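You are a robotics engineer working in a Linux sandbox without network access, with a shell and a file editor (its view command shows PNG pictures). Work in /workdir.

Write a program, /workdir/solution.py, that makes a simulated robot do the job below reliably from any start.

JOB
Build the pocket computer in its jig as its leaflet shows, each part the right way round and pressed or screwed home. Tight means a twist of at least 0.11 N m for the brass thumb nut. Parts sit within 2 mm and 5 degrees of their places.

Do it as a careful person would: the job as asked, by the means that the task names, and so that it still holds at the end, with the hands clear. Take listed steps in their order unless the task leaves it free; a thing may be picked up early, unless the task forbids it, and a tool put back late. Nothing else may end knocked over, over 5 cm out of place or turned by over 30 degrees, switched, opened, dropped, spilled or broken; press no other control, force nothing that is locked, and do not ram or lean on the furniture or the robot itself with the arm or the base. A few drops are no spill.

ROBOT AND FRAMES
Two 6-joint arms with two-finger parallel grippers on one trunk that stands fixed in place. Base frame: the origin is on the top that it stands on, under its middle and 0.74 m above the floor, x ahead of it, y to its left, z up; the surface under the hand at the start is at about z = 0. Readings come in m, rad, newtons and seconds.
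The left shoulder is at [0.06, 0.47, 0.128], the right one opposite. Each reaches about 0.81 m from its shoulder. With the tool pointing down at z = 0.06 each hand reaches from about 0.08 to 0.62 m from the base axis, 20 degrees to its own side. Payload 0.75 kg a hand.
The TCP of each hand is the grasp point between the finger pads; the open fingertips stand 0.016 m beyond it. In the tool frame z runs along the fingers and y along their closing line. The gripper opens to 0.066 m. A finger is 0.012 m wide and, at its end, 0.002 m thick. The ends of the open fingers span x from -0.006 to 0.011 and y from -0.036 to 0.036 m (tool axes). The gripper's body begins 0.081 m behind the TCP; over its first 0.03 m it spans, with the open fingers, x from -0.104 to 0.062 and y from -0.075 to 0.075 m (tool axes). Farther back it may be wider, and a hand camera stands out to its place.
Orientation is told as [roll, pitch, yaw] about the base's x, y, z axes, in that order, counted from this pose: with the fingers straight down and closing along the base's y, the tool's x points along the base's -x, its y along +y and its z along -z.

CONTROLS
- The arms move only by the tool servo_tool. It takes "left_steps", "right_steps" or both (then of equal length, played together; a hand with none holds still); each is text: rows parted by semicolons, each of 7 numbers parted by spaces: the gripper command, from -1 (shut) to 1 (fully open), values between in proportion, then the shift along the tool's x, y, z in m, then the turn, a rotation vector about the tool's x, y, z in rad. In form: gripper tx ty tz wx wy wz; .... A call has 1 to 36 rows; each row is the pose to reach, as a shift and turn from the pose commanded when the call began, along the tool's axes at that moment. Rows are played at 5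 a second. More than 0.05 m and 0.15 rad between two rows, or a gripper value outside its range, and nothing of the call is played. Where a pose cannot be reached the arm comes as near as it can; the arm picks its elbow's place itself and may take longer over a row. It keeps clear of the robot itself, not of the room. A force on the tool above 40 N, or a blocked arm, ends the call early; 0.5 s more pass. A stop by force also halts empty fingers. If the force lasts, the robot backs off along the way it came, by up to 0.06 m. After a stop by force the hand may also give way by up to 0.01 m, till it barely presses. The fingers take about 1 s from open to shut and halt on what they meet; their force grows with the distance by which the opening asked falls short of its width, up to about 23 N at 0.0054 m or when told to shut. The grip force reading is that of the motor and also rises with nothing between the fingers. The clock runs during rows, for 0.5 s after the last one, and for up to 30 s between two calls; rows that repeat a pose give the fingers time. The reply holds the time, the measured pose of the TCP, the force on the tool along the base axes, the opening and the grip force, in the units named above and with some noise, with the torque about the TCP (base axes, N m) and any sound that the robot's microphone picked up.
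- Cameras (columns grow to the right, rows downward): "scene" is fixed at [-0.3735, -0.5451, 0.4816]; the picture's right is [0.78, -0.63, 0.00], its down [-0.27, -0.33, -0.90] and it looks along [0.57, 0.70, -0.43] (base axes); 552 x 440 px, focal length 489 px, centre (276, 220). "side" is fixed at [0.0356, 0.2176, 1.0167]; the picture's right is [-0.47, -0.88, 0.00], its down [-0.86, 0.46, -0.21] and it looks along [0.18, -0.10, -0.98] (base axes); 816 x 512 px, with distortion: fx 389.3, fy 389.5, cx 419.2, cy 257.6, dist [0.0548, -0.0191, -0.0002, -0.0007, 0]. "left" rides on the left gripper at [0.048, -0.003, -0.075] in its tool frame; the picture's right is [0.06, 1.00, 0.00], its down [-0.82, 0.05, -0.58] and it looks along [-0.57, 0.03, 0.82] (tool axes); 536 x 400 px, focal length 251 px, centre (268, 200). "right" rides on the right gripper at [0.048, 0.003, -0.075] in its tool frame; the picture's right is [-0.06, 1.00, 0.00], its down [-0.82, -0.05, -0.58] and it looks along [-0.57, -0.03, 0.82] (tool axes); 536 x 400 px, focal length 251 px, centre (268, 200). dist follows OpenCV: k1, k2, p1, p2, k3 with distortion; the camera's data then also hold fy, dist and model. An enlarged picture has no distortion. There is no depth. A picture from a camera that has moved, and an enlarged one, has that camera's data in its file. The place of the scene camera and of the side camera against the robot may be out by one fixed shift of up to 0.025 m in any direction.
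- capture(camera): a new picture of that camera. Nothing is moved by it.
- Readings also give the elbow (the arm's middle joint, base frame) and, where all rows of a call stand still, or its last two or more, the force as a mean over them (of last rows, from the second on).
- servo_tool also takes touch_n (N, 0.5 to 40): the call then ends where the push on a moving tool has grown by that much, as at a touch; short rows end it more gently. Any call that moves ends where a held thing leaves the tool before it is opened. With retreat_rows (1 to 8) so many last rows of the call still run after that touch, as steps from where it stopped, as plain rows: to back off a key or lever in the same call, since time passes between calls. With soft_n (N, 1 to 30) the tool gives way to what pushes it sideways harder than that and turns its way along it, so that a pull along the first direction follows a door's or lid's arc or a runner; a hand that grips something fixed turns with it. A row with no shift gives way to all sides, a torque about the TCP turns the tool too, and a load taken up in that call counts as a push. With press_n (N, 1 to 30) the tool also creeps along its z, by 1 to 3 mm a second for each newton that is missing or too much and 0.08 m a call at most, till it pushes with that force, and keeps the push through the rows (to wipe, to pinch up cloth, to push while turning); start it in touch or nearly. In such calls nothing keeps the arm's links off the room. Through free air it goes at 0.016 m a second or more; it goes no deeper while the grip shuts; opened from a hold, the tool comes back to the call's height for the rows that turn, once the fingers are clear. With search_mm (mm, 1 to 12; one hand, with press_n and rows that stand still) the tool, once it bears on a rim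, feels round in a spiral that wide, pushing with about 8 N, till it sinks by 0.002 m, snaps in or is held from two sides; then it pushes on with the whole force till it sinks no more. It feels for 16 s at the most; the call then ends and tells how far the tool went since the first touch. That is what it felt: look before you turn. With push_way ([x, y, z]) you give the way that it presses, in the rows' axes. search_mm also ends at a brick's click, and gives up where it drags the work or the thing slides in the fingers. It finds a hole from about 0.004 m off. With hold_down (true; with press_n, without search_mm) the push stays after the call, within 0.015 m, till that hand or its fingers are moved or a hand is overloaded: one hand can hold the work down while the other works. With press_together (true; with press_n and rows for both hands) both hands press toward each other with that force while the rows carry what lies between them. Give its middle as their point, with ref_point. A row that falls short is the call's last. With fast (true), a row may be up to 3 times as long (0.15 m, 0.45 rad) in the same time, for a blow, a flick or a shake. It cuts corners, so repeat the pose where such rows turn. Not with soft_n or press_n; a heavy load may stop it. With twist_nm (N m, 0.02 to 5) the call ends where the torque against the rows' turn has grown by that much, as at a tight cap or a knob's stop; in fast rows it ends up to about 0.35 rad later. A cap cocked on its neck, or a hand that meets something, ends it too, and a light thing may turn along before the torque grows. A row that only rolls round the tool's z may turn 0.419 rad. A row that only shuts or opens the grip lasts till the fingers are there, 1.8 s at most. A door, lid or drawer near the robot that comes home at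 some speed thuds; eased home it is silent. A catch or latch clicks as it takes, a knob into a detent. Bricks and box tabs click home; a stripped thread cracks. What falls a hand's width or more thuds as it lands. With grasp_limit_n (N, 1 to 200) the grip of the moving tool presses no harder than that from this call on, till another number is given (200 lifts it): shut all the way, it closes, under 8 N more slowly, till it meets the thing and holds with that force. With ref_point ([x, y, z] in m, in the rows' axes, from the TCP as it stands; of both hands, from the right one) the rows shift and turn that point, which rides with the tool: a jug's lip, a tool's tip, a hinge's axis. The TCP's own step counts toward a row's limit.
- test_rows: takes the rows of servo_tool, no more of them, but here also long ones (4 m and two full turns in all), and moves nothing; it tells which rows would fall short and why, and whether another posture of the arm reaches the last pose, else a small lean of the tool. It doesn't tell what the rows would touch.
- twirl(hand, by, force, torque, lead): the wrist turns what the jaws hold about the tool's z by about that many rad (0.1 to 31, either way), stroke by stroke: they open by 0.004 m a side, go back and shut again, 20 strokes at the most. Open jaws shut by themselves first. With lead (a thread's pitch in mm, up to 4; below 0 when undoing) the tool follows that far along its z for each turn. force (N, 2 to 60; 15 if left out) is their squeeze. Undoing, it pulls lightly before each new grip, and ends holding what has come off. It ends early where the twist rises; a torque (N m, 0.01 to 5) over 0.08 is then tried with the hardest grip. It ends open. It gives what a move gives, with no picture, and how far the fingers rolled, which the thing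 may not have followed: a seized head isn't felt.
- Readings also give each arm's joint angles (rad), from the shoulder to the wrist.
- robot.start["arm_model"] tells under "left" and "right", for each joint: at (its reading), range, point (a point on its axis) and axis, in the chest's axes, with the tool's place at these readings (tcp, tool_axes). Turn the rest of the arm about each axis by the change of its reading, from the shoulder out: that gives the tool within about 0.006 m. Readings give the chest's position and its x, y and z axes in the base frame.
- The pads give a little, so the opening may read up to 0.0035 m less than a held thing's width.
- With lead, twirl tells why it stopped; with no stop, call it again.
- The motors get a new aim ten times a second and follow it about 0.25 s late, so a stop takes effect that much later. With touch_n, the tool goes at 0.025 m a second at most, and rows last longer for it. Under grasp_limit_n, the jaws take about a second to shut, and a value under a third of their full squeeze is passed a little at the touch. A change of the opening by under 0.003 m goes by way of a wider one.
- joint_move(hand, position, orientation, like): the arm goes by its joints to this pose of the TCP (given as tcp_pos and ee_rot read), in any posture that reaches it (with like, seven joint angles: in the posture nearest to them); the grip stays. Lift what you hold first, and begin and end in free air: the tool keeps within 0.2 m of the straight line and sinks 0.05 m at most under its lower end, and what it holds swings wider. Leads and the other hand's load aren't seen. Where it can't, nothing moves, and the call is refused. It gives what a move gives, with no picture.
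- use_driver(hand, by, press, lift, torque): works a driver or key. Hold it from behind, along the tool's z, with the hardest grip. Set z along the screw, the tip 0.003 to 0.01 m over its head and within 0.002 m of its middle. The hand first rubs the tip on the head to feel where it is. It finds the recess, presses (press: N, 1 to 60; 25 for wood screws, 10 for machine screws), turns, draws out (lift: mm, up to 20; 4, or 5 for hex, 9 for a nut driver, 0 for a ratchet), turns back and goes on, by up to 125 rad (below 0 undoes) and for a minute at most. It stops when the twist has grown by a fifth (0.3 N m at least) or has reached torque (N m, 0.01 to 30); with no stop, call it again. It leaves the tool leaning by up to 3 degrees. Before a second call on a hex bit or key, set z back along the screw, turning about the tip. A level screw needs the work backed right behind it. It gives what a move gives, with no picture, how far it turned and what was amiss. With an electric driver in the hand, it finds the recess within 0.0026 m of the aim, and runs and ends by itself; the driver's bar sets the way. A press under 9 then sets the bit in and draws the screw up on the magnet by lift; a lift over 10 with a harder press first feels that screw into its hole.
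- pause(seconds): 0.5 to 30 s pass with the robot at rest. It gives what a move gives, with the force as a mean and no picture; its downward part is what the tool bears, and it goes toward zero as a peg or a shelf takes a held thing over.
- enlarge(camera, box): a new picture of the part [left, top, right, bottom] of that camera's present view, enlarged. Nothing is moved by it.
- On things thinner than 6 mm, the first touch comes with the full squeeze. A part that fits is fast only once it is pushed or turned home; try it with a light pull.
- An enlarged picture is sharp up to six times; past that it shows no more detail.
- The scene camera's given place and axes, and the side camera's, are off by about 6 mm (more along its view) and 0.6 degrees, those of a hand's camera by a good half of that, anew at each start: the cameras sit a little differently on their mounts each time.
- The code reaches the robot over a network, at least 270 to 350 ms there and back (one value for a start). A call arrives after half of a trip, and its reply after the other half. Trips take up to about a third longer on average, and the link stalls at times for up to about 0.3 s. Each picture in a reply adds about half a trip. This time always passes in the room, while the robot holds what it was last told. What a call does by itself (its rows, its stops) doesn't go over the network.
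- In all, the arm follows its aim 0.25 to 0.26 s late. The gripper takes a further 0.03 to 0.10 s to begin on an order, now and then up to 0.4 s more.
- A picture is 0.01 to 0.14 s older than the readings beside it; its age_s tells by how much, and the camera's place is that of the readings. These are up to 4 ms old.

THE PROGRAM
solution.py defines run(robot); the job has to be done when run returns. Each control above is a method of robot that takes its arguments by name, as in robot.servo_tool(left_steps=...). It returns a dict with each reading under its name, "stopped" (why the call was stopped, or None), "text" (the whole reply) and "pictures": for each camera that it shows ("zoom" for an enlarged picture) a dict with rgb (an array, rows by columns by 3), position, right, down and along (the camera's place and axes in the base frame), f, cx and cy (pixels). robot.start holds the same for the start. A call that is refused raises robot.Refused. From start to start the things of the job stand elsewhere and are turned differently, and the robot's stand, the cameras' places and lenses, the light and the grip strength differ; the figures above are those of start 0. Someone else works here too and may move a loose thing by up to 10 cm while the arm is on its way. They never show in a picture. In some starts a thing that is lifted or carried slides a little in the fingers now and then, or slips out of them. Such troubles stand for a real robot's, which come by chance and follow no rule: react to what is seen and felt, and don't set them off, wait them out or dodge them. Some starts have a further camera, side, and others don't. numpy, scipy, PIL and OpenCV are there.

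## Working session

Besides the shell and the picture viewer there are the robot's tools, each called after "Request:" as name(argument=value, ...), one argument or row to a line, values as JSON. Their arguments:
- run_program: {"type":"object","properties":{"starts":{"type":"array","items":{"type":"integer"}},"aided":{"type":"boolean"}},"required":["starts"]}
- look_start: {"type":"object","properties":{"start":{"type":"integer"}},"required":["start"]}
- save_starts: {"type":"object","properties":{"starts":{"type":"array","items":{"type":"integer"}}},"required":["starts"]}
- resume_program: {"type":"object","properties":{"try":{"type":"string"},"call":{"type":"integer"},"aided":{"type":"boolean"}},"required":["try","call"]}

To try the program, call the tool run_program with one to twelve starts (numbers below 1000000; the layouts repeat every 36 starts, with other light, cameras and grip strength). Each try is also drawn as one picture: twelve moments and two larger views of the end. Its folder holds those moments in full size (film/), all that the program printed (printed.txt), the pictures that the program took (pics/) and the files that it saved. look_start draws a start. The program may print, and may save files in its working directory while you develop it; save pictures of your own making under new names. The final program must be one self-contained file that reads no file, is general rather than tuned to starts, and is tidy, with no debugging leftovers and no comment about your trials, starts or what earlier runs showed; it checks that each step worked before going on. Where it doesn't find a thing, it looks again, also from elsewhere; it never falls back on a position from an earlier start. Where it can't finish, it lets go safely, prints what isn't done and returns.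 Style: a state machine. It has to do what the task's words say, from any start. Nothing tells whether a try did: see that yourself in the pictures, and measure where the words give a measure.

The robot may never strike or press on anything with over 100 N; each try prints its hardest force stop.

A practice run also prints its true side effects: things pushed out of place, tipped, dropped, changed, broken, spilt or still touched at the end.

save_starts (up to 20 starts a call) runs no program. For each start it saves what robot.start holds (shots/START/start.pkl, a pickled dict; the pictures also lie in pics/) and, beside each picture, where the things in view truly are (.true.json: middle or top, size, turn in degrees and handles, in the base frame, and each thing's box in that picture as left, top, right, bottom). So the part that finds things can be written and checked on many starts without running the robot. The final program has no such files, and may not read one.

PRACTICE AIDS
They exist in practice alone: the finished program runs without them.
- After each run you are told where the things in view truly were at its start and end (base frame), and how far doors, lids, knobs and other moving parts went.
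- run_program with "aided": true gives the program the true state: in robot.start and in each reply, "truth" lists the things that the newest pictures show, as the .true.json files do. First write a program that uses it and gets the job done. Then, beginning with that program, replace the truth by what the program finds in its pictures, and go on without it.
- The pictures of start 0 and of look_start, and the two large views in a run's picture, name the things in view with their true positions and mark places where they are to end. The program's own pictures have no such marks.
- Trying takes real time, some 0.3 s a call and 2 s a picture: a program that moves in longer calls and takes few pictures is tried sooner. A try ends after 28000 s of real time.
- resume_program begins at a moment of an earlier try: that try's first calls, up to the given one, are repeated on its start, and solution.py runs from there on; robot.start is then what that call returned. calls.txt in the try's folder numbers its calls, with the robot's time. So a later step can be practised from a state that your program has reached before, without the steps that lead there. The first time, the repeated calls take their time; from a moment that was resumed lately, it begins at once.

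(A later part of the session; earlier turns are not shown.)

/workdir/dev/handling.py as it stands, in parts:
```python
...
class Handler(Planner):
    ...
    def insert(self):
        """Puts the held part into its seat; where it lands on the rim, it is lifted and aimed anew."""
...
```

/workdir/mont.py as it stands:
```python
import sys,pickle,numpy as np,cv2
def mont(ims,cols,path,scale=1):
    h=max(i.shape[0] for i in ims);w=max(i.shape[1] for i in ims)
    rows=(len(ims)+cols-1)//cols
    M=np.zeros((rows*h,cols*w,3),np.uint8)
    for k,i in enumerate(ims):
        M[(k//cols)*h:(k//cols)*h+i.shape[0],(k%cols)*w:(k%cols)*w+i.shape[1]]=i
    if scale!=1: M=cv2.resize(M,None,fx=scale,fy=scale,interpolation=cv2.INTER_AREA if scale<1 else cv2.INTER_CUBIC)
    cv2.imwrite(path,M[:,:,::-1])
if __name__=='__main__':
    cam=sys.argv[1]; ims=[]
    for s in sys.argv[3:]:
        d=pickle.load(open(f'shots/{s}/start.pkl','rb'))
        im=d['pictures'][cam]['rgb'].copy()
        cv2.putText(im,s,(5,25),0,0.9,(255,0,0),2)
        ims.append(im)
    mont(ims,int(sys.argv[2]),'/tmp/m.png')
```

View /tmp/m.png

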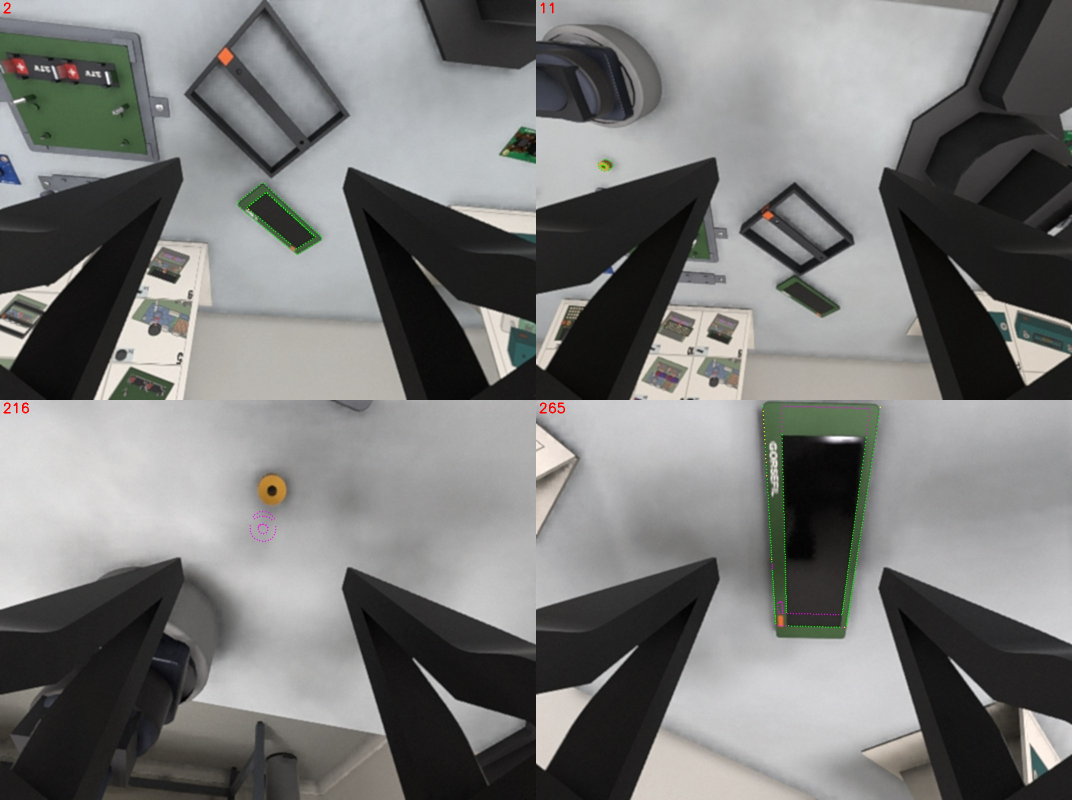

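```bash
cd /workdir; ls runs/040_start7023/pics | grep png | tr '\n' ' ' | cut -c1-900; echo; grep -c "capture\|enlarge" runs/040_start7023/calls.txt; grep "capture\|enlarge" runs/040_start7023/calls.txt | head -12; ls runs/040_start7023/pics | grep png | tail -3
```

```text
000_left.png 000_right.png 000_scene.png 000_side.png 006_left.png 009_left.png 012_left.png 015_left.png 018_left.png 021_left.png 023_left.png 026_left.png 029_left.png 031_left.png 034_left.png 036_left.png 040_right.png 043_right.png 046_right.png 048_right.png 052_right.png 055_right.png 058_right.png 060_right.png 063_right.png 065_right.png 068_right.png 070_right.png 073_right.png 075_right.png 077_right.png 084_right.png 087_right.png 089_right.png 092_right.png 094_right.png 096_right.png 098_right.png 109_right.png 114_right.png 117_right.png 119_right.png 122_right.png 124_right.png 126_right.png 128_right.png 131_right.png 145_left.png 147_left.png 149_left.png 151_left.png 153_left.png 156_left.png 158_left.png 160_left.png 162_left.png 164_left.png 167_left.png 174_left.png 177_left.png 179_left.png 181_left.png 183_left.png 185_left.png 187_left.png 188_zoom.png 191_left.

269
5 9.2 s capture
7 14.4 s capture
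9 19.8 s capture
11 25.0 s capture
13 30.4 s capture
15 35.9 s capture
17 40.8 s capture
19 44.2 s capture
21 47.7 s capture
23 51.0 s capture
25 54.5 s capture
27 57.7 s capture
890_left.png
892_left.png
906_left.png
```

```bash
cd /workdir; cat > /tmp/mm.py <<'E'
import glob,cv2,sys
sys.path.insert(0,'/workdir')
from mont import mont
sel=[(7023,[272,274,283,285]),(7023,[797,799,809,811]),(7049,[726,728,730,736]),(7049,[780,782,792,795]),(7051,[177,181,184,188])]
ims=[]
for s,cs in sel:
    d=f'/workdir/runs/040_start{s}'
    caps=[int(l.split()[0]) for l in open(d+'/calls.txt') if l.split() and l.split()[-1] in('capture','enlarge')]
    files=sorted(f for f in glob.glob(d+'/pics/*.png') if not f.split('/')[-1].startswith('000_'))
    print(len(caps),len(files))
    for c in cs:
        im=cv2.imread(files[caps.index(c)])[:,:,::-1].copy()
        im=cv2.resize(im,(536,400))
        cv2.putText(im,f'{s} {c}',(5,25),0,0.9,(255,0,0),2)
        ims.append(im)
mont(ims,4,'/tmp/m2.png',0.8)
E
python /tmp/mm.py
```

```text
269 269
269 269
248 248
248 248
258 258
```

View /tmp/m2.png

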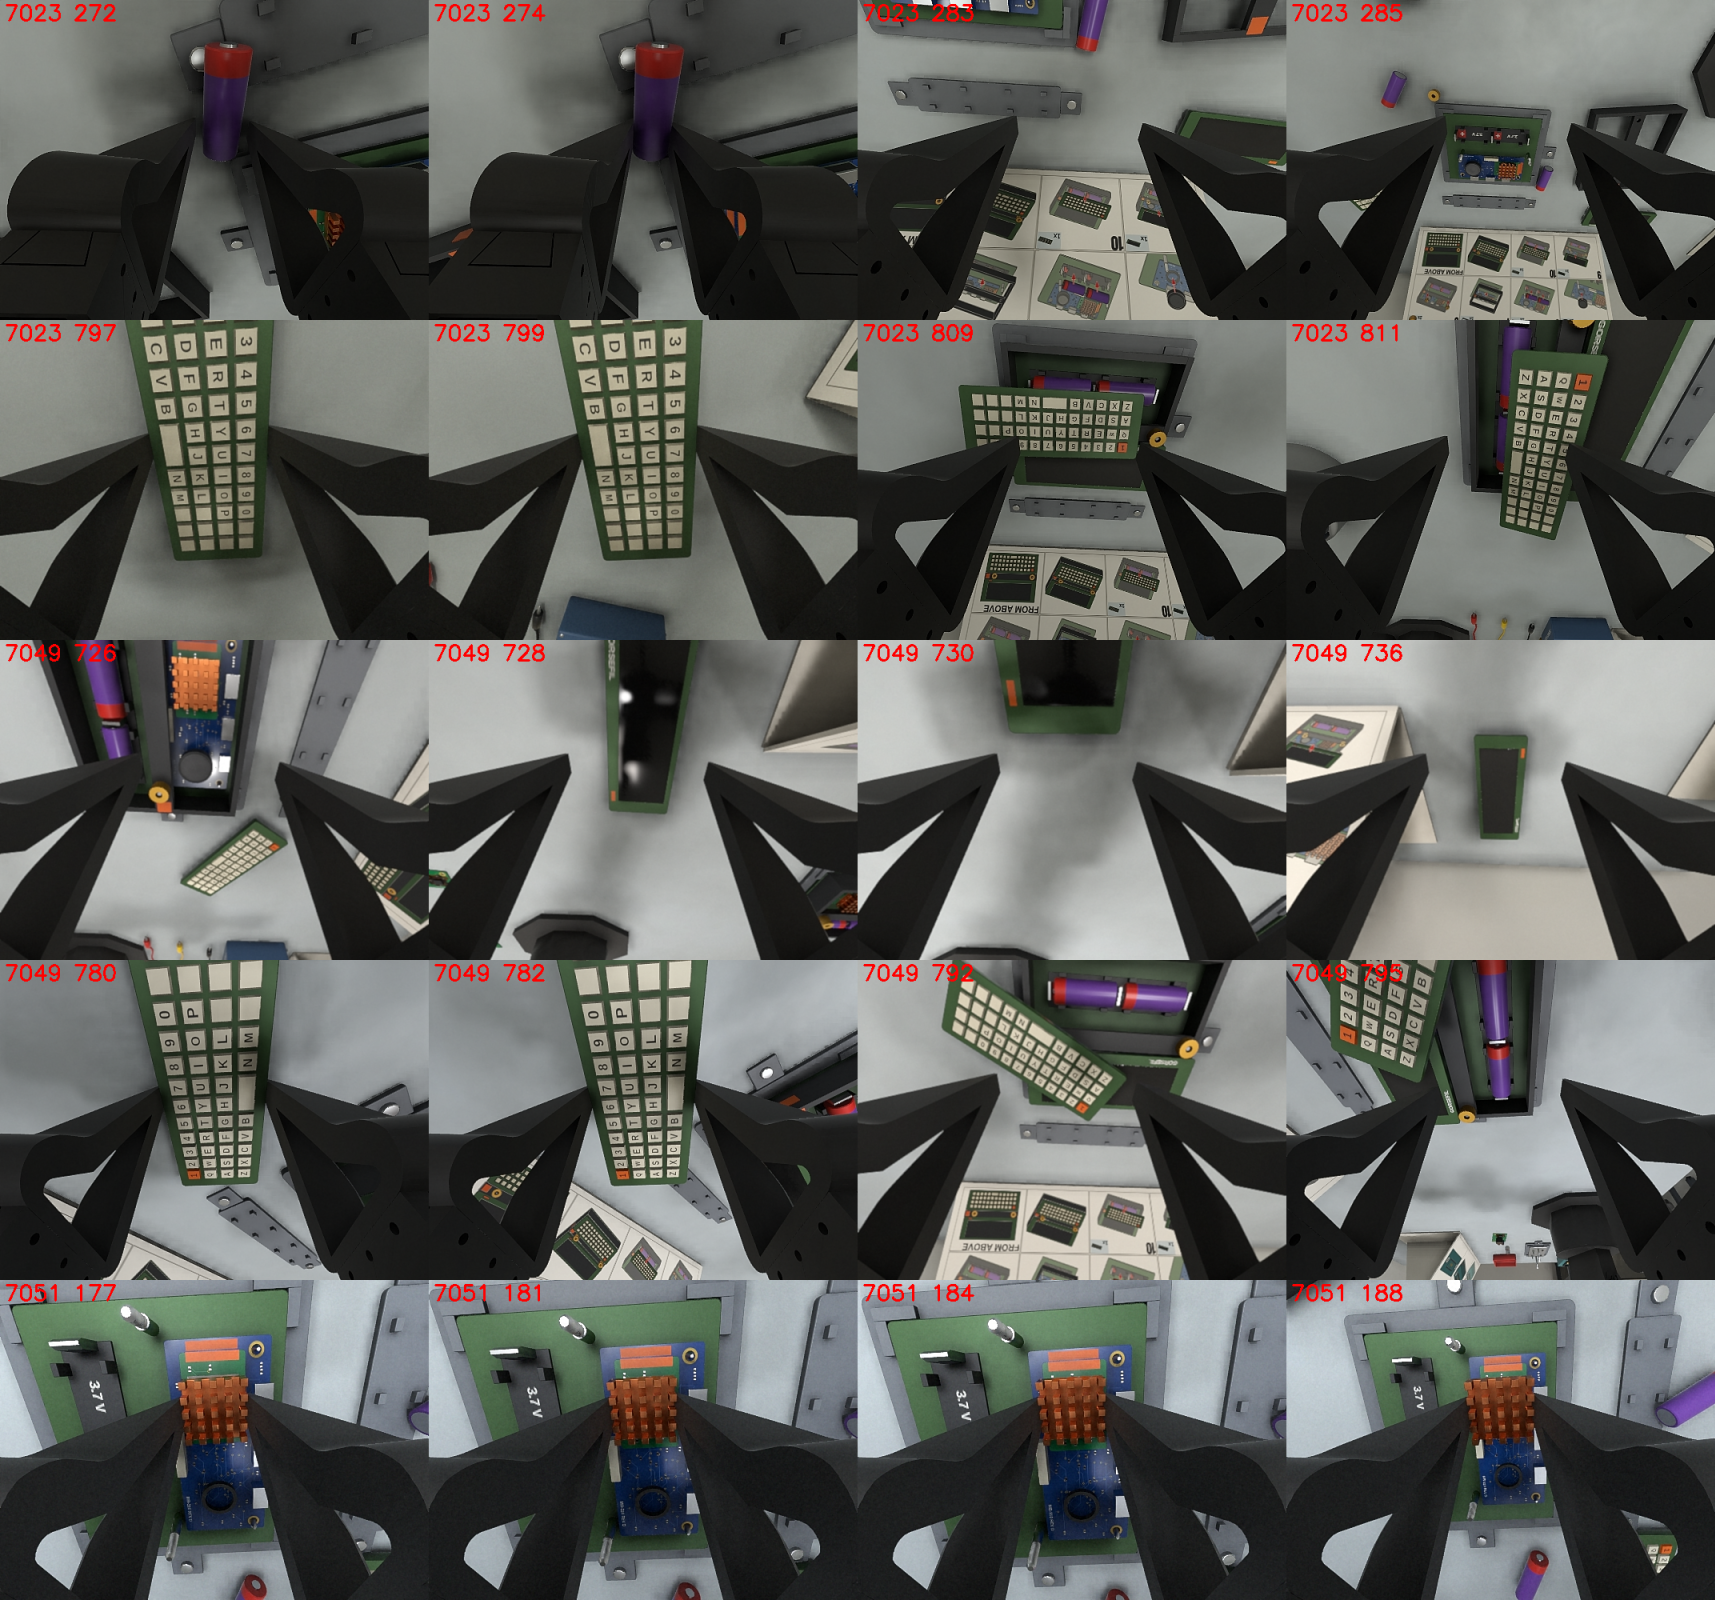

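```bash
cd /workdir; cmp solution.py runs/040_start7023/solution.py && echo same; sed -n 1,40p solution.py; grep -n "#" solution.py | cut -c1-150 | head -70; grep -n -i "print(\|truth\|trial\|debug\|start [0-9]\|imwrite\|\.save\|np\.load\|sleep" solution.py; python -m pyflakes solution.py 2>&1 | head
```

```text
same
"""Builds the pocket computer in its jig, as its leaflet shows.

The hand cameras are calibrated on the jig, and the parts are found by fitting their shapes to pictures. Each part is
then taken, watched in the fingers, lowered into its seat, pressed or screwed home and inspected. The class Job at the
end is the state machine; a step that fails leads to RECOVER, from where the part is looked for and tried again.
"""

import contextlib
import itertools
import math
from enum import Enum, auto

import cv2
import numpy as np
from scipy.spatial.transform import Rotation

# ---------------------------------------------------------------------------- geometry

MM = 1e-3
DEG = math.pi / 180
UP = np.array([0.0, 0.0, 1.0])
TOOL_DOWN = np.diag([-1.0, 1.0, -1.0])
inv = np.linalg.inv
norm = np.linalg.norm


def turn(vector):
    return cv2.Rodrigues(np.asarray(vector, float))[0]


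def turn_vector(rotation):
    return Rotation.from_matrix(rotation).as_rotvec()


def pose(rotation=None, position=(0, 0, 0)):
    result = np.eye(4)
    if rotation is not None:
        result[:3, :3] = rotation
    result[:3, 3] = position
    return result
17:# ---------------------------------------------------------------------------- geometry
86:# ---------------------------------------------------------------------------- solids
204:# ---------------------------------------------------------------------------- pictures and model fitting
377:# ---------------------------------------------------------------------------- the kit
378:# Shapes are in mm with z = 0 at their foot. Seen as on the leaflet, x points right and y away.
503:# ---------------------------------------------------------------------------- arms
506:ELBOW = 2               # its angle is small when the arm is stretched, and the hand is then unsteady
509:STIFFNESS = np.array([43, 265, 227, 10, 37, 10.4])      # of the joints, in N m per rad
582:        self.gap_normal, self.gap_pull = 0.02 * np.eye(6), np.zeros((6, 2))      # see tool_behind
583:        self.errors = np.zeros(15)      # of the joints' zeros (6), the camera's mount (6) and the arm's foot (3)
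584:        self.slack = np.array([[0, 0, 0, 0, 0, 0], [3.5, 11.5, 9, 2.5, 2, 5]]).T * 1e-3     # bias and friction
587:        self.clicked, self.catches = False, 0       # whether a catch was heard to shut; how many more shut than opened
591:    # -- where things are
663:    # -- moving
794:# ---------------------------------------------------------------------------- finding things
890:    shadow = np.interp(place[2, 3], (0.12, 0.22), (0.8, 0.15))       # the hand's own
914:# ---------------------------------------------------------------------------- the bench
921:# Boxes round the bench's other gear, in the jig's frame.
924:SIGHT_LINE = np.array([-0.24, 0.0, 0.97])       # in the tool's frame: the camera's clear view past the fingers
971:    # -- moving safely
1048:    # -- calibration
1134:# ---------------------------------------------------------------------------- the parts and their seats
1146:        tip = np.array([-6.4 * lean, 0, height + 5 * abs(lean)]) * MM       # a leaning pad touches with its low corner
1151:        self.give = 0.004 if lifts else 0.33 * self.width       # how much further the fingers may close on the part
1178:        self.spin = 5 if period == ANY_WAY else None        # the turn that cannot be seen, as an index into a step
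1179:        self.play = spread((5, 5, 3), (0.7, 0.7, 4))        # how far it may be from where it was seen from afar
1239:# ---------------------------------------------------------------------------- keeping track of the parts
1312:    # -- loose parts
1385:    # -- the assembly
1408:# ---------------------------------------------------------------------------- choosing hand and hold
1412:CELL = 0.004            # of the map of the bench
1451:        self.barred = []        # arms, with poses in which they have been blocked
1483:        if norm(place[:3, 3] - seat[:3, 3]) < 0.01:     # so deep in the work, it must not be turned
1588:# ---------------------------------------------------------------------------- taking and placing
1591:                 (0, 0), (1, 1.5), (-1, -1.5), (-1, 1.5), (1, -1.5)]) * MM      # round a seat, one for each attempt
1593:STROKE = 2.7            # the wrist runs a nut down from minus this angle to plus this angle
1594:HARD_STROKE = 1.0       # hard fingers that slip much further roll off the nut and drag the work
1596:DEEP_IN_PADS = 0.003    # where along the tool's x a nut is gripped hard, so that it cannot roll out
1597:LIGHT_GRIP, HARDEST_GRIP = 5, 200       # N
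1598:SEATED_TWIST, TIGHT_TWIST = 0.08, 0.11  # N m; the first tells that a nut is down, before the fingers begin to slip
1607:        self.in_hand, self.as_gripped = None, None      # the held part's pose in the tool's frame, now and at first
1609:        self.level, self.askew = None, False            # the height at which it lies; whether it tipped in the grip
1610:        self.pressings = 0                              # of the part with the fingertips, since it was last taken
1613:    # -- short moves
1656:    # -- taking
1795:    # -- building in
1894:        drift = np.zeros(2)     # of the hand on its way down
1969:    # -- thumb nuts
2059:# ---------------------------------------------------------------------------- the job
2061:SETBACKS_ALLOWED = 12       # for each part
2062:PRESSINGS_ALLOWED = 3       # of a part that lies in its seat, before it is taken out and put in anew
2094:            except Exception as setback:        # whatever went wrong, the hand must not be left in the work
337:            trials = seeds[random.integers(len(seeds), size=1200)] + random.normal(size=(1200, 6)) * local
338:            trials[:len(seeds)] = seeds
339:            columns = np.clip(np.rint(2 * (trials @ jacobian.T + reach)).astype(int), 0, 4 * reach)
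340:            scores = smooth[rows, columns].mean(1) - 0.002 * ((trials + best) ** 2).sum(1)
341:            seeds, local = trials[np.argsort(-scores)[:20]], local * 0.45
1303:        trials = random.uniform((-0.2, 0.16, -12 * DEG), (0.2, 0.3, 12 * DEG), (8000, 3))
1305:            places = np.array([self.jig.place @ flat_pose(x, y, 0, yaw) for x, y, yaw in trials])
1307:            best = trials[np.argsort(-scores)[:int(60 * width)]]
1308:            trials = random.choice(best, 1500) + random.normal(size=(1500, 3)) * (8 * MM, 6 * MM, 2 * DEG) * width
2103:        print(f"Not done: {', '.join(missing)} ({self.trouble})." if missing else "All parts are built in.")
2105:            print(f"Not sure: {doubt}.")
python3.13: No module named pyflakes
```

Request:
run_program(
  starts=[8029,8030,8035,8036,8039,8040,8043,8044,8046,8047],
)

```text
start 8029: the program ran to its end; ended at 1315 s after 712 calls; force stops 0; side effects: none; picture: runs/041_start8029/film.png
truly, at the start (base frame, m): main board middle [0.186, -0.184, 0.005], turned -106.0 degrees; round speaker middle [-0.007, -0.1, 0.006], turned 32.0 degrees; middle frame middle [0.207, 0.267, 0.012], turned -87.0 degrees; processor module middle [-0.004, -0.191, 0.004], turned 65.0 degrees; copper heat sink middle [0.272, -0.199, 0.005], turned -78.0 degrees; lithium cell middle [0.473, 0.243, 0.009], turned 81.0 degrees; lithium cell middle [0.034, 0.116, 0.009], turned -16.0 degrees; brass thumb nut middle [0.088, -0.24, 0.006], turned -28.0 degrees; brass thumb nut middle [0.255, -0.143, 0.006], turned 117.0 degrees; screen unit middle [0.373, 0.202, 0.006], turned -90.0 degrees; keyboard unit middle [0.269, -0.347, 0.006], turned -166.0 degrees; back shell middle [0.245, 0.0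, 0.023], turned -90.0 degrees; pocket computer leaflet middle [0.567, -0.011, 0.133], turned -88.0 degrees; black banana plug middle [0.305, -0.483, 0.006], turned -1.0 degrees; yellow banana plug middle [0.241, -0.458, 0.006], turned -1.0 degrees; red banana plug middle [0.175, -0.438, 0.006], turned -1.0 degrees
truly, at the end (base frame, m): main board middle [0.275, 0.0, 0.018], turned -90.0 degrees; round speaker middle [0.271, -0.03, 0.021], turned -27.0 degrees; middle frame middle [0.244, 0.0, 0.02], turned -90.0 degrees; processor module middle [0.271, 0.028, 0.019], turned -90.0 degrees; copper heat sink middle [0.271, 0.028, 0.026], turned -180.0 degrees; lithium cell middle [0.212, -0.028, 0.02], turned -91.0 degrees; lithium cell middle [0.212, 0.028, 0.02], turned -90.0 degrees; brass thumb nut middle [0.245, -0.048, 0.037], turned 160.0 degrees; brass thumb nut middle [0.245, 0.062, 0.037], turned -63.0 degrees; screen unit middle [0.281, 0.0, 0.034], turned -90.0 degrees; keyboard unit middle [0.208, 0.0, 0.034], turned -90.0 degrees; yellow banana plug middle [0.241, -0.458, 0.006], turned -1.0 degrees; red banana plug middle [0.175, -0.438, 0.006], turned -1.0 degrees; black banana plug middle [0.305, -0.483, 0.006], turned -1.0 degrees; scorched board middle [0.25, 0.605, 0.008], turned -97.0 degrees; green banana plug middle [0.274, -0.628, 0.006], turned -1.0 degrees
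All parts are built in.

start 8030: the program ran to its end; ended at 1197 s after 670 calls; force stops 0; side effects: none; picture: runs/041_start8030/film.png
truly, at the start (base frame, m): main board middle [0.106, -0.092, 0.005], turned -68.0 degrees; round speaker middle [0.418, -0.327, 0.006], turned 104.0 degrees; middle frame middle [0.114, 0.26, 0.012], turned 88.0 degrees; processor module middle [0.223, -0.224, 0.004], turned -87.0 degrees; copper heat sink middle [0.064, -0.201, 0.005], turned -141.0 degrees; lithium cell middle [0.286, 0.139, 0.009], turned 149.0 degrees; lithium cell middle [0.227, 0.203, 0.009], turned 134.0 degrees; brass thumb nut middle [0.247, -0.153, 0.006], turned -115.0 degrees; brass thumb nut middle [0.197, -0.357, 0.006], turned -173.0 degrees; screen unit middle [0.379, 0.247, 0.006], turned -73.0 degrees; keyboard unit middle [0.36, -0.197, 0.006], turned 71.0 degrees; back shell middle [0.245, 0.0, 0.023], turned -90.0 degrees; pocket computer leaflet middle [0.554, -0.045, 0.133], turned -88.0 degrees; yellow banana plug middle [0.241, -0.458, 0.006], turned -1.0 degrees; black banana plug middle [0.305, -0.483, 0.006], turned -1.0 degrees; red banana plug middle [0.175, -0.438, 0.006], turned -1.0 degrees
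truly, at the end (base frame, m): main board middle [0.275, 0.001, 0.018], turned -90.0 degrees; round speaker middle [0.272, -0.029, 0.021], turned 13.0 degrees; middle frame middle [0.244, 0.0, 0.02], turned -90.0 degrees; processor module middle [0.272, 0.029, 0.019], turned -90.0 degrees; copper heat sink middle [0.272, 0.029, 0.026], turned 90.0 degrees; lithium cell middle [0.212, 0.028, 0.02], turned -90.0 degrees; lithium cell middle [0.212, -0.028, 0.02], turned -90.0 degrees; brass thumb nut middle [0.245, 0.062, 0.037], turned 131.0 degrees; brass thumb nut middle [0.245, -0.048, 0.037], turned 41.0 degrees; screen unit middle [0.281, 0.0, 0.034], turned -90.0 degrees; keyboard unit middle [0.208, 0.0, 0.034], turned -90.0 degrees; yellow banana plug middle [0.241, -0.458, 0.006], turned -1.0 degrees; red banana plug middle [0.175, -0.438, 0.006], turned -1.0 degrees; black banana plug middle [0.305, -0.483, 0.006], turned -1.0 degrees; scorched board middle [0.25, 0.605, 0.008], turned -97.0 degrees; green banana plug middle [0.274, -0.628, 0.006], turned -1.0 degrees
All parts are built in.

start 8035: the program ran to its end; ended at 1220 s after 671 calls; force stops 0; side effects: none; picture: runs/041_start8035/film.png
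truly, at the start (base frame, m): main board middle [0.037, -0.196, 0.005], turned -154.0 degrees; round speaker middle [0.308, -0.143, 0.006], turned -58.0 degrees; middle frame middle [0.132, 0.224, 0.012], turned 62.0 degrees; processor module middle [0.092, -0.041, 0.004], turned 112.0 degrees; copper heat sink middle [0.085, -0.103, 0.005], turned 42.0 degrees; lithium cell middle [0.398, -0.043, 0.012], turned -2.0 degrees; lithium cell middle [0.249, -0.171, 0.009], turned -55.0 degrees; brass thumb nut middle [0.353, -0.151, 0.006], turned 57.0 degrees; brass thumb nut middle [0.231, -0.398, 0.006], turned -146.0 degrees; screen unit middle [0.378, 0.204, 0.006], turned -94.0 degrees; keyboard unit middle [0.48, -0.24, 0.006], turned -106.0 degrees; black banana plug middle [0.305, -0.483, 0.006], turned -1.0 degrees; yellow banana plug middle [0.241, -0.458, 0.006], turned -1.0 degrees; scorched board middle [0.25, 0.605, 0.008], turned -97.0 degrees; dock leaflet middle [0.449, 0.745, 0.133], turned -90.0 degrees; red banana plug middle [0.175, -0.438, 0.006], turned -1.0 degrees
truly, at the end (base frame, m): main board middle [0.275, -0.001, 0.018], turned -90.0 degrees; round speaker middle [0.271, -0.031, 0.021], turned -147.0 degrees; middle frame middle [0.245, -0.001, 0.02], turned -90.0 degrees; processor module middle [0.272, 0.027, 0.019], turned -90.0 degrees; copper heat sink middle [0.272, 0.027, 0.026], turned -90.0 degrees; lithium cell middle [0.212, -0.028, 0.021], turned -90.0 degrees; lithium cell middle [0.212, 0.028, 0.02], turned -90.0 degrees; brass thumb nut middle [0.245, -0.048, 0.037], turned -65.0 degrees; brass thumb nut middle [0.245, 0.062, 0.037], turned 92.0 degrees; screen unit middle [0.281, -0.001, 0.034], turned -90.0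 degrees; keyboard unit middle [0.208, -0.001, 0.034], turned -90.0 degrees; yellow banana plug middle [0.241, -0.458, 0.006], turned -1.0 degrees; red banana plug middle [0.175, -0.438, 0.006], turned -1.0 degrees; black banana plug middle [0.305, -0.483, 0.006], turned -1.0 degrees; scorched board middle [0.25, 0.605, 0.008], turned -97.0 degrees; green banana plug middle [0.274, -0.628, 0.006], turned -1.0 degrees
All parts are built in.

start 8036: the program ran to its end; ended at 1334 s after 744 calls; force stops 0; side effects: none; picture: runs/041_start8036/film.png
truly, at the start (base frame, m): main board middle [0.229, -0.209, 0.005], turned -68.0 degrees; round speaker middle [0.118, -0.287, 0.006], turned 127.0 degrees; middle frame middle [0.123, 0.229, 0.012], turned -132.0 degrees; processor module middle [0.344, 0.14, 0.004], turned -20.0 degrees; copper heat sink middle [0.126, -0.357, 0.005], turned 53.0 degrees; lithium cell middle [0.109, -0.05, 0.009], turned -116.0 degrees; lithium cell middle [0.325, -0.182, 0.009], turned 70.0 degrees; brass thumb nut middle [0.315, -0.267, 0.006], turned 146.0 degrees; brass thumb nut middle [0.235, -0.376, 0.006], turned 172.0 degrees; screen unit middle [0.333, 0.303, 0.006], turned -91.0 degrees; keyboard unit middle [0.478, -0.33, 0.006], turned 158.0 degrees; black banana plug middle [0.305, -0.483, 0.006], turned -1.0 degrees; yellow banana plug middle [0.241, -0.458, 0.006], turned -1.0 degrees; scorched board middle [0.25, 0.605, 0.008], turned -97.0 degrees; dock leaflet middle [0.449, 0.745, 0.133], turned -90.0 degrees; red banana plug middle [0.175, -0.438, 0.006], turned -1.0 degrees
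truly, at the end (base frame, m): main board middle [0.275, 0.0, 0.018], turned -90.0 degrees; round speaker middle [0.272, -0.03, 0.021], turned 36.0 degrees; middle frame middle [0.244, 0.0, 0.02], turned -90.0 degrees; processor module middle [0.272, 0.028, 0.019], turned -90.0 degrees; copper heat sink middle [0.272, 0.028, 0.026], turned -180.0 degrees; lithium cell middle [0.212, 0.028, 0.02], turned -90.0 degrees; lithium cell middle [0.212, -0.028, 0.02], turned -89.0 degrees; brass thumb nut middle [0.245, -0.048, 0.037], turned 31.0 degrees; brass thumb nut middle [0.245, 0.062, 0.037], turned -12.0 degrees; screen unit middle [0.28, 0.0, 0.034], turned -90.0 degrees; keyboard unit middle [0.208, 0.0, 0.034], turned -90.0 degrees; yellow banana plug middle [0.241, -0.458, 0.006], turned -1.0 degrees; red banana plug middle [0.175, -0.438, 0.006], turned -1.0 degrees; black banana plug middle [0.305, -0.483, 0.006], turned -1.0 degrees; scorched board middle [0.25, 0.605, 0.008], turned -97.0 degrees; green banana plug middle [0.274, -0.628, 0.006], turned -1.0 degrees
All parts are built in.

start 8039: the program ran to its end; ended at 1297 s after 682 calls; force stops 0; side effects: none; picture: runs/041_start8039/film.png
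truly, at the start (base frame, m): main board middle [0.06, -0.175, 0.005], turned 148.0 degrees; round speaker middle [0.176, -0.212, 0.006], turned -57.0 degrees; middle frame middle [0.196, 0.237, 0.012], turned -157.0 degrees; processor module middle [0.212, -0.331, 0.004], turned 85.0 degrees; copper heat sink middle [0.089, -0.266, 0.005], turned 69.0 degrees; lithium cell middle [0.395, 0.113, 0.009], turned -17.0 degrees; lithium cell middle [0.427, 0.04, 0.009], turned -126.0 degrees; brass thumb nut middle [0.42, -0.104, 0.006], turned 109.0 degrees; brass thumb nut middle [0.263, -0.338, 0.006], turned -153.0 degrees; screen unit middle [0.383, 0.229, 0.006], turned -72.0 degrees; keyboard unit middle [0.378, -0.231, 0.006], turned 96.0 degrees; black banana plug middle [0.305, -0.483, 0.006], turned -1.0 degrees; yellow banana plug middle [0.241, -0.458, 0.006], turned -1.0 degrees; scorched board middle [0.25, 0.605, 0.008], turned -97.0 degrees; dock leaflet middle [0.449, 0.745, 0.133], turned -90.0 degrees; red banana plug middle [0.175, -0.438, 0.006], turned -1.0 degrees
truly, at the end (base frame, m): main board middle [0.275, 0.0, 0.018], turned -90.0 degrees; round speaker middle [0.272, -0.03, 0.021], turned -147.0 degrees; middle frame middle [0.245, -0.001, 0.02], turned -90.0 degrees; processor module middle [0.272, 0.028, 0.019], turned -90.0 degrees; copper heat sink middle [0.272, 0.028, 0.026], turned -90.0 degrees; lithium cell middle [0.212, -0.028, 0.02], turned -90.0 degrees; lithium cell middle [0.212, 0.028, 0.02], turned -90.0 degrees; brass thumb nut middle [0.245, -0.048, 0.037], turned -50.0 degrees; brass thumb nut middle [0.245, 0.062, 0.037], turned 31.0 degrees; screen unit middle [0.281, -0.001, 0.034], turned -90.0 degrees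; keyboard unit middle [0.209, -0.001, 0.034], turned -90.0 degrees; yellow banana plug middle [0.241, -0.458, 0.006], turned -1.0 degrees; red banana plug middle [0.175, -0.438, 0.006], turned -1.0 degrees; black banana plug middle [0.305, -0.483, 0.006], turned -1.0 degrees; scorched board middle [0.25, 0.605, 0.008], turned -97.0 degrees; green banana plug middle [0.274, -0.628, 0.006], turned -1.0 degrees
All parts are built in.

start 8040: the program ran to its end; ended at 1290 s after 697 calls; force stops 0; side effects: none; picture: runs/041_start8040/film.png
truly, at the start (base frame, m): main board middle [0.079, -0.225, 0.005], turned -163.0 degrees; round speaker middle [0.421, -0.395, 0.006], turned 162.0 degrees; middle frame middle [0.226, 0.235, 0.012], turned -145.0 degrees; processor module middle [0.456, -0.277, 0.004], turned 180.0 degrees; copper heat sink middle [0.274, -0.121, 0.005], turned 155.0 degrees; lithium cell middle [0.103, -0.009, 0.009], turned -16.0 degrees; lithium cell middle [0.422, -0.052, 0.009], turned 3.0 degrees; brass thumb nut middle [0.305, -0.178, 0.006], turned 162.0 degrees; brass thumb nut middle [0.066, -0.055, 0.006], turned -101.0 degrees; screen unit middle [0.387, 0.241, 0.006], turned -86.0 degrees; keyboard unit middle [0.373, -0.195, 0.006], turned -89.0 degrees; back shell middle [0.245, 0.0, 0.023], turned -90.0 degrees; pocket computer leaflet middle [0.572, 0.027, 0.133], turned -92.0 degrees; yellow banana plug middle [0.241, -0.458, 0.006], turned -1.0 degrees; black banana plug middle [0.305, -0.483, 0.006], turned -1.0 degrees; red banana plug middle [0.175, -0.438, 0.006], turned -1.0 degrees
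truly, at the end (base frame, m): main board middle [0.275, 0.0, 0.018], turned -90.0 degrees; round speaker middle [0.271, -0.03, 0.021], turned -107.0 degrees; middle frame middle [0.245, 0.0, 0.02], turned -90.0 degrees; processor module middle [0.272, 0.028, 0.019], turned -90.0 degrees; copper heat sink middle [0.272, 0.028, 0.026], turned -90.0 degrees; lithium cell middle [0.212, -0.028, 0.02], turned -90.0 degrees; lithium cell middle [0.212, 0.028, 0.02], turned -90.0 degrees; brass thumb nut middle [0.245, -0.048, 0.037], turned -23.0 degrees; brass thumb nut middle [0.245, 0.062, 0.037], turned 76.0 degrees; screen unit middle [0.281, 0.0, 0.034], turned -90.0 degrees; keyboard unit middle [0.208, 0.0, 0.034], turned -90.0 degrees; yellow banana plug middle [0.241, -0.458, 0.006], turned -1.0 degrees; red banana plug middle [0.175, -0.438, 0.006], turned -1.0 degrees; black banana plug middle [0.305, -0.483, 0.006], turned -1.0 degrees; scorched board middle [0.25, 0.605, 0.008], turned -97.0 degrees; green banana plug middle [0.274, -0.628, 0.006], turned -1.0 degrees
All parts are built in.

start 8043: the program ran to its end; ended at 1227 s after 679 calls; force stops 0; side effects: none; picture: runs/041_start8043/film.png
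truly, at the start (base frame, m): main board middle [0.082, -0.275, 0.005], turned -119.0 degrees; round speaker middle [0.186, -0.358, 0.006], turned 158.0 degrees; middle frame middle [0.14, 0.269, 0.012], turned -24.0 degrees; processor module middle [0.205, -0.192, 0.004], turned 42.0 degrees; copper heat sink middle [0.322, -0.306, 0.005], turned 29.0 degrees; lithium cell middle [0.128, -0.035, 0.009], turned 149.0 degrees; lithium cell middle [0.367, -0.104, 0.011], turned 114.0 degrees; brass thumb nut middle [0.448, -0.144, 0.006], turned 52.0 degrees; brass thumb nut middle [0.193, -0.311, 0.006], turned -20.0 degrees; screen unit middle [0.396, 0.189, 0.006], turned -98.0 degrees; keyboard unit middle [0.44, -0.335, 0.006], turned 179.0 degrees; scorched board middle [0.25, 0.605, 0.008], turned -97.0 degrees; dock leaflet middle [0.449, 0.745, 0.133], turned -90.0 degrees; yellow banana plug middle [0.241, -0.458, 0.006], turned -1.0 degrees; red banana plug middle [0.175, -0.438, 0.006], turned -1.0 degrees; black banana plug middle [0.305, -0.483, 0.006], turned -1.0 degrees
truly, at the end (base frame, m): main board middle [0.275, 0.0, 0.018], turned -90.0 degrees; round speaker middle [0.272, -0.03, 0.021], turned 128.0 degrees; middle frame middle [0.244, 0.001, 0.02], turned -90.0 degrees; processor module middle [0.272, 0.028, 0.019], turned -90.0 degrees; copper heat sink middle [0.272, 0.028, 0.026], turned -90.0 degrees; lithium cell middle [0.212, -0.028, 0.02], turned -90.0 degrees; lithium cell middle [0.212, 0.028, 0.021], turned -90.0 degrees; brass thumb nut middle [0.245, -0.048, 0.037], turned 139.0 degrees; brass thumb nut middle [0.245, 0.062, 0.037], turned -145.0 degrees; screen unit middle [0.281, 0.0, 0.034], turned -90.0 degrees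; keyboard unit middle [0.208, 0.001, 0.034], turned -90.0 degrees; yellow banana plug middle [0.241, -0.458, 0.006], turned -1.0 degrees; red banana plug middle [0.175, -0.438, 0.006], turned -1.0 degrees; black banana plug middle [0.305, -0.483, 0.006], turned -1.0 degrees; scorched board middle [0.25, 0.605, 0.008], turned -97.0 degrees; green banana plug middle [0.274, -0.628, 0.006], turned -1.0 degrees
All parts are built in.

start 8044: the program ran to its end; ended at 1303 s after 686 calls; force stops 0; side effects: none; picture: runs/041_start8044/film.png
truly, at the start (base frame, m): main board middle [0.125, -0.161, 0.005], turned -107.0 degrees; round speaker middle [0.275, -0.398, 0.006], turned -21.0 degrees; middle frame middle [0.142, 0.261, 0.012], turned 153.0 degrees; processor module middle [0.435, 0.04, 0.004], turned 24.0 degrees; copper heat sink middle [0.357, -0.184, 0.005], turned -162.0 degrees; lithium cell middle [0.283, 0.147, 0.009], turned -98.0 degrees; lithium cell middle [0.116, 0.034, 0.009], turned -18.0 degrees; brass thumb nut middle [0.259, -0.137, 0.006], turned 0.0 degrees; brass thumb nut middle [0.046, -0.144, 0.006], turned -133.0 degrees; screen unit middle [0.404, 0.242, 0.006], turned -106.0 degrees; keyboard unit middle [0.448, -0.261, 0.006], turned -11.0 degrees; back shell middle [0.245, 0.0, 0.023], turned -90.0 degrees; pocket computer leaflet middle [0.587, 0.022, 0.133], turned -90.0 degrees; yellow banana plug middle [0.241, -0.458, 0.006], turned -1.0 degrees; red banana plug middle [0.175, -0.438, 0.006], turned -1.0 degrees; black banana plug middle [0.305, -0.483, 0.006], turned -1.0 degrees
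truly, at the end (base frame, m): main board middle [0.275, 0.0, 0.018], turned -90.0 degrees; round speaker middle [0.272, -0.03, 0.021], turned -111.0 degrees; middle frame middle [0.245, 0.0, 0.02], turned -90.0 degrees; processor module middle [0.272, 0.028, 0.019], turned -90.0 degrees; copper heat sink middle [0.272, 0.028, 0.026], turned 90.0 degrees; lithium cell middle [0.212, 0.028, 0.02], turned -91.0 degrees; lithium cell middle [0.212, -0.028, 0.021], turned -90.0 degrees; brass thumb nut middle [0.245, 0.062, 0.037], turned -125.0 degrees; brass thumb nut middle [0.245, -0.048, 0.037], turned 100.0 degrees; screen unit middle [0.281, 0.0, 0.034], turned -90.0 degrees; keyboard unit middle [0.209, 0.0, 0.034], turned -90.0 degrees; yellow banana plug middle [0.241, -0.458, 0.006], turned -1.0 degrees; red banana plug middle [0.175, -0.438, 0.006], turned -1.0 degrees; black banana plug middle [0.305, -0.483, 0.006], turned -1.0 degrees; scorched board middle [0.25, 0.605, 0.008], turned -97.0 degrees; green banana plug middle [0.274, -0.628, 0.006], turned -1.0 degrees
All parts are built in.

start 8046: the program ran to its end; ended at 1252 s after 713 calls; force stops 0; side effects: none; picture: runs/041_start8046/film.png
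truly, at the start (base frame, m): main board middle [0.163, -0.215, 0.005], turned -92.0 degrees; round speaker middle [0.145, -0.371, 0.006], turned 125.0 degrees; middle frame middle [0.082, 0.23, 0.012], turned 0.0 degrees; processor module middle [0.254, -0.332, 0.004], turned -41.0 degrees; copper heat sink middle [0.36, -0.307, 0.005], turned -173.0 degrees; lithium cell middle [0.43, -0.018, 0.009], turned -118.0 degrees; lithium cell middle [0.375, 0.0, 0.013], turned -92.0 degrees; brass thumb nut middle [0.129, -0.084, 0.006], turned 117.0 degrees; brass thumb nut middle [0.103, -0.182, 0.006], turned 28.0 degrees; screen unit middle [0.328, 0.254, 0.006], turned -107.0 degrees; keyboard unit middle [0.338, -0.194, 0.006], turned 45.0 degrees; back shell middle [0.245, 0.0, 0.023], turned -90.0 degrees; pocket computer leaflet middle [0.563, -0.057, 0.133], turned -90.0 degrees; yellow banana plug middle [0.241, -0.458, 0.006], turned -1.0 degrees; black banana plug middle [0.305, -0.483, 0.006], turned -1.0 degrees; red banana plug middle [0.175, -0.438, 0.006], turned -1.0 degrees
truly, at the end (base frame, m): main board middle [0.275, 0.0, 0.018], turned -90.0 degrees; round speaker middle [0.272, -0.03, 0.021], turned 80.0 degrees; middle frame middle [0.244, 0.001, 0.02], turned -90.0 degrees; processor module middle [0.272, 0.028, 0.019], turned -90.0 degrees; copper heat sink middle [0.272, 0.028, 0.026], turned 90.0 degrees; lithium cell middle [0.211, -0.027, 0.021], turned -90.0 degrees; lithium cell middle [0.212, 0.029, 0.02], turned -90.0 degrees; brass thumb nut middle [0.245, 0.063, 0.037], turned -56.0 degrees; brass thumb nut middle [0.245, -0.047, 0.037], turned -102.0 degrees; screen unit middle [0.28, 0.001, 0.034], turned -90.0 degrees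; keyboard unit middle [0.208, 0.001, 0.034], turned -90.0 degrees; yellow banana plug middle [0.241, -0.458, 0.006], turned -1.0 degrees; red banana plug middle [0.175, -0.438, 0.006], turned -1.0 degrees; black banana plug middle [0.305, -0.483, 0.006], turned -1.0 degrees; scorched board middle [0.25, 0.605, 0.008], turned -97.0 degrees; green banana plug middle [0.274, -0.628, 0.006], turned -1.0 degrees
All parts are built in.

start 8047: the program ran to its end; ended at 1210 s after 678 calls; force stops 0; side effects: none; picture: runs/041_start8047/film.png
truly, at the start (base frame, m): main board middle [0.185, -0.183, 0.005], turned -30.0 degrees; round speaker middle [0.14, -0.27, 0.006], turned -40.0 degrees; middle frame middle [0.205, 0.302, 0.012], turned 75.0 degrees; processor module middle [0.109, 0.112, 0.004], turned -55.0 degrees; copper heat sink middle [0.003, -0.221, 0.005], turned -47.0 degrees; lithium cell middle [0.431, 0.046, 0.009], turned 153.0 degrees; lithium cell middle [0.436, -0.031, 0.009], turned -90.0 degrees; brass thumb nut middle [0.274, -0.241, 0.006], turned 126.0 degrees; brass thumb nut middle [0.45, -0.218, 0.006], turned 152.0 degrees; screen unit middle [0.396, 0.242, 0.006], turned 97.0 degrees; keyboard unit middle [0.367, -0.207, 0.006], turned -85.0 degrees; back shell middle [0.245, 0.0, 0.023], turned -90.0 degrees; pocket computer leaflet middle [0.582, -0.027, 0.133], turned -92.0 degrees; yellow banana plug middle [0.241, -0.458, 0.006], turned -1.0 degrees; black banana plug middle [0.305, -0.483, 0.006], turned -1.0 degrees; red banana plug middle [0.175, -0.438, 0.006], turned -1.0 degrees
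truly, at the end (base frame, m): main board middle [0.275, 0.0, 0.018], turned -90.0 degrees; round speaker middle [0.273, -0.03, 0.021], turned -131.0 degrees; middle frame middle [0.245, 0.0, 0.02], turned -90.0 degrees; processor module middle [0.273, 0.028, 0.019], turned -90.0 degrees; copper heat sink middle [0.273, 0.028, 0.026], turned 180.0 degrees; lithium cell middle [0.212, -0.028, 0.02], turned -91.0 degrees; lithium cell middle [0.212, 0.028, 0.02], turned -90.0 degrees; brass thumb nut middle [0.245, -0.048, 0.037], turned -1.0 degrees; brass thumb nut middle [0.245, 0.062, 0.037], turned -139.0 degrees; screen unit middle [0.282, -0.001, 0.034], turned -91.0 degrees; keyboard unit middle [0.209, 0.0, 0.034], turned -90.0 degrees; yellow banana plug middle [0.241, -0.458, 0.006], turned -1.0 degrees; red banana plug middle [0.175, -0.438, 0.006], turned -1.0 degrees; black banana plug middle [0.305, -0.483, 0.006], turned -1.0 degrees; scorched board middle [0.25, 0.605, 0.008], turned -97.0 degrees; green banana plug middle [0.274, -0.628, 0.006], turned -1.0 degrees
All parts are built in.
```

```bash
cd /workdir; cmp solution.py final_040.py && echo same; ls resume.txt 2>&1; for d in runs/041_*; do echo $d $(grep -c pause $d/calls.txt) "| $(cat $d/printed.txt | head -5 | tr '\n' '|')"; done
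cat > /tmp/mm.py <<'E'
import glob,cv2,sys
sys.path.insert(0,'/workdir')
from mont import mont
ims=[]
for d in sorted(glob.glob('/workdir/runs/041_start*')):
    rows=[l.split() for l in open(d+'/calls.txt') if l.split() and l.split()[0].isdigit()]
    caps=[int(r[0]) for r in rows if r[-1] in('capture','enlarge')]
    plain=[int(r[0]) for r in rows if r[-1]=='capture']
    files=sorted(f for f in glob.glob(d+'/pics/*.png') if not f.split('/')[-1].startswith('000_'))
    for p in [int(r[0]) for r in rows if r[-1]=='pause']:
        for c in [c for c in plain if c<p][-2:]+[c for c in plain if c>p][:2]:
            im=cv2.resize(cv2.imread(files[caps.index(c)])[:,:,::-1].copy(),(536,400))
            cv2.putText(im,f'{d[-4:]} {c} (p{p})',(5,25),0,0.9,(255,0,0),2)
            ims.append(im)
if ims: mont(ims,4,'/tmp/m3.png',0.7)
ends=[]
for d in sorted(glob.glob('/workdir/runs/041_start*')):
    im=cv2.imread(d+'/film.png')[:,:,::-1][600:1000,60:580].copy()
    cv2.putText(im,d[-4:],(5,25),0,0.9,(255,0,0),2); ends.append(im)
mont(ends,4,'/tmp/m4.png',0.85)
print(len(ims))
E
python /tmp/mm.py
```

```text
same
ls: cannot access 'resume.txt': No such file or directory
runs/041_start8029 0 | All parts are built in.|
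runs/041_start8030 1 | All parts are built in.|
runs/041_start8035 0 | All parts are built in.|
runs/041_start8036 1 | All parts are built in.|
runs/041_start8039 1 | All parts are built in.|
runs/041_start8040 0 | All parts are built in.|
runs/041_start8043 0 | All parts are built in.|
runs/041_start8044 2 | All parts are built in.|
runs/041_start8046 0 | All parts are built in.|
runs/041_start8047 0 | All parts are built in.|
20
```

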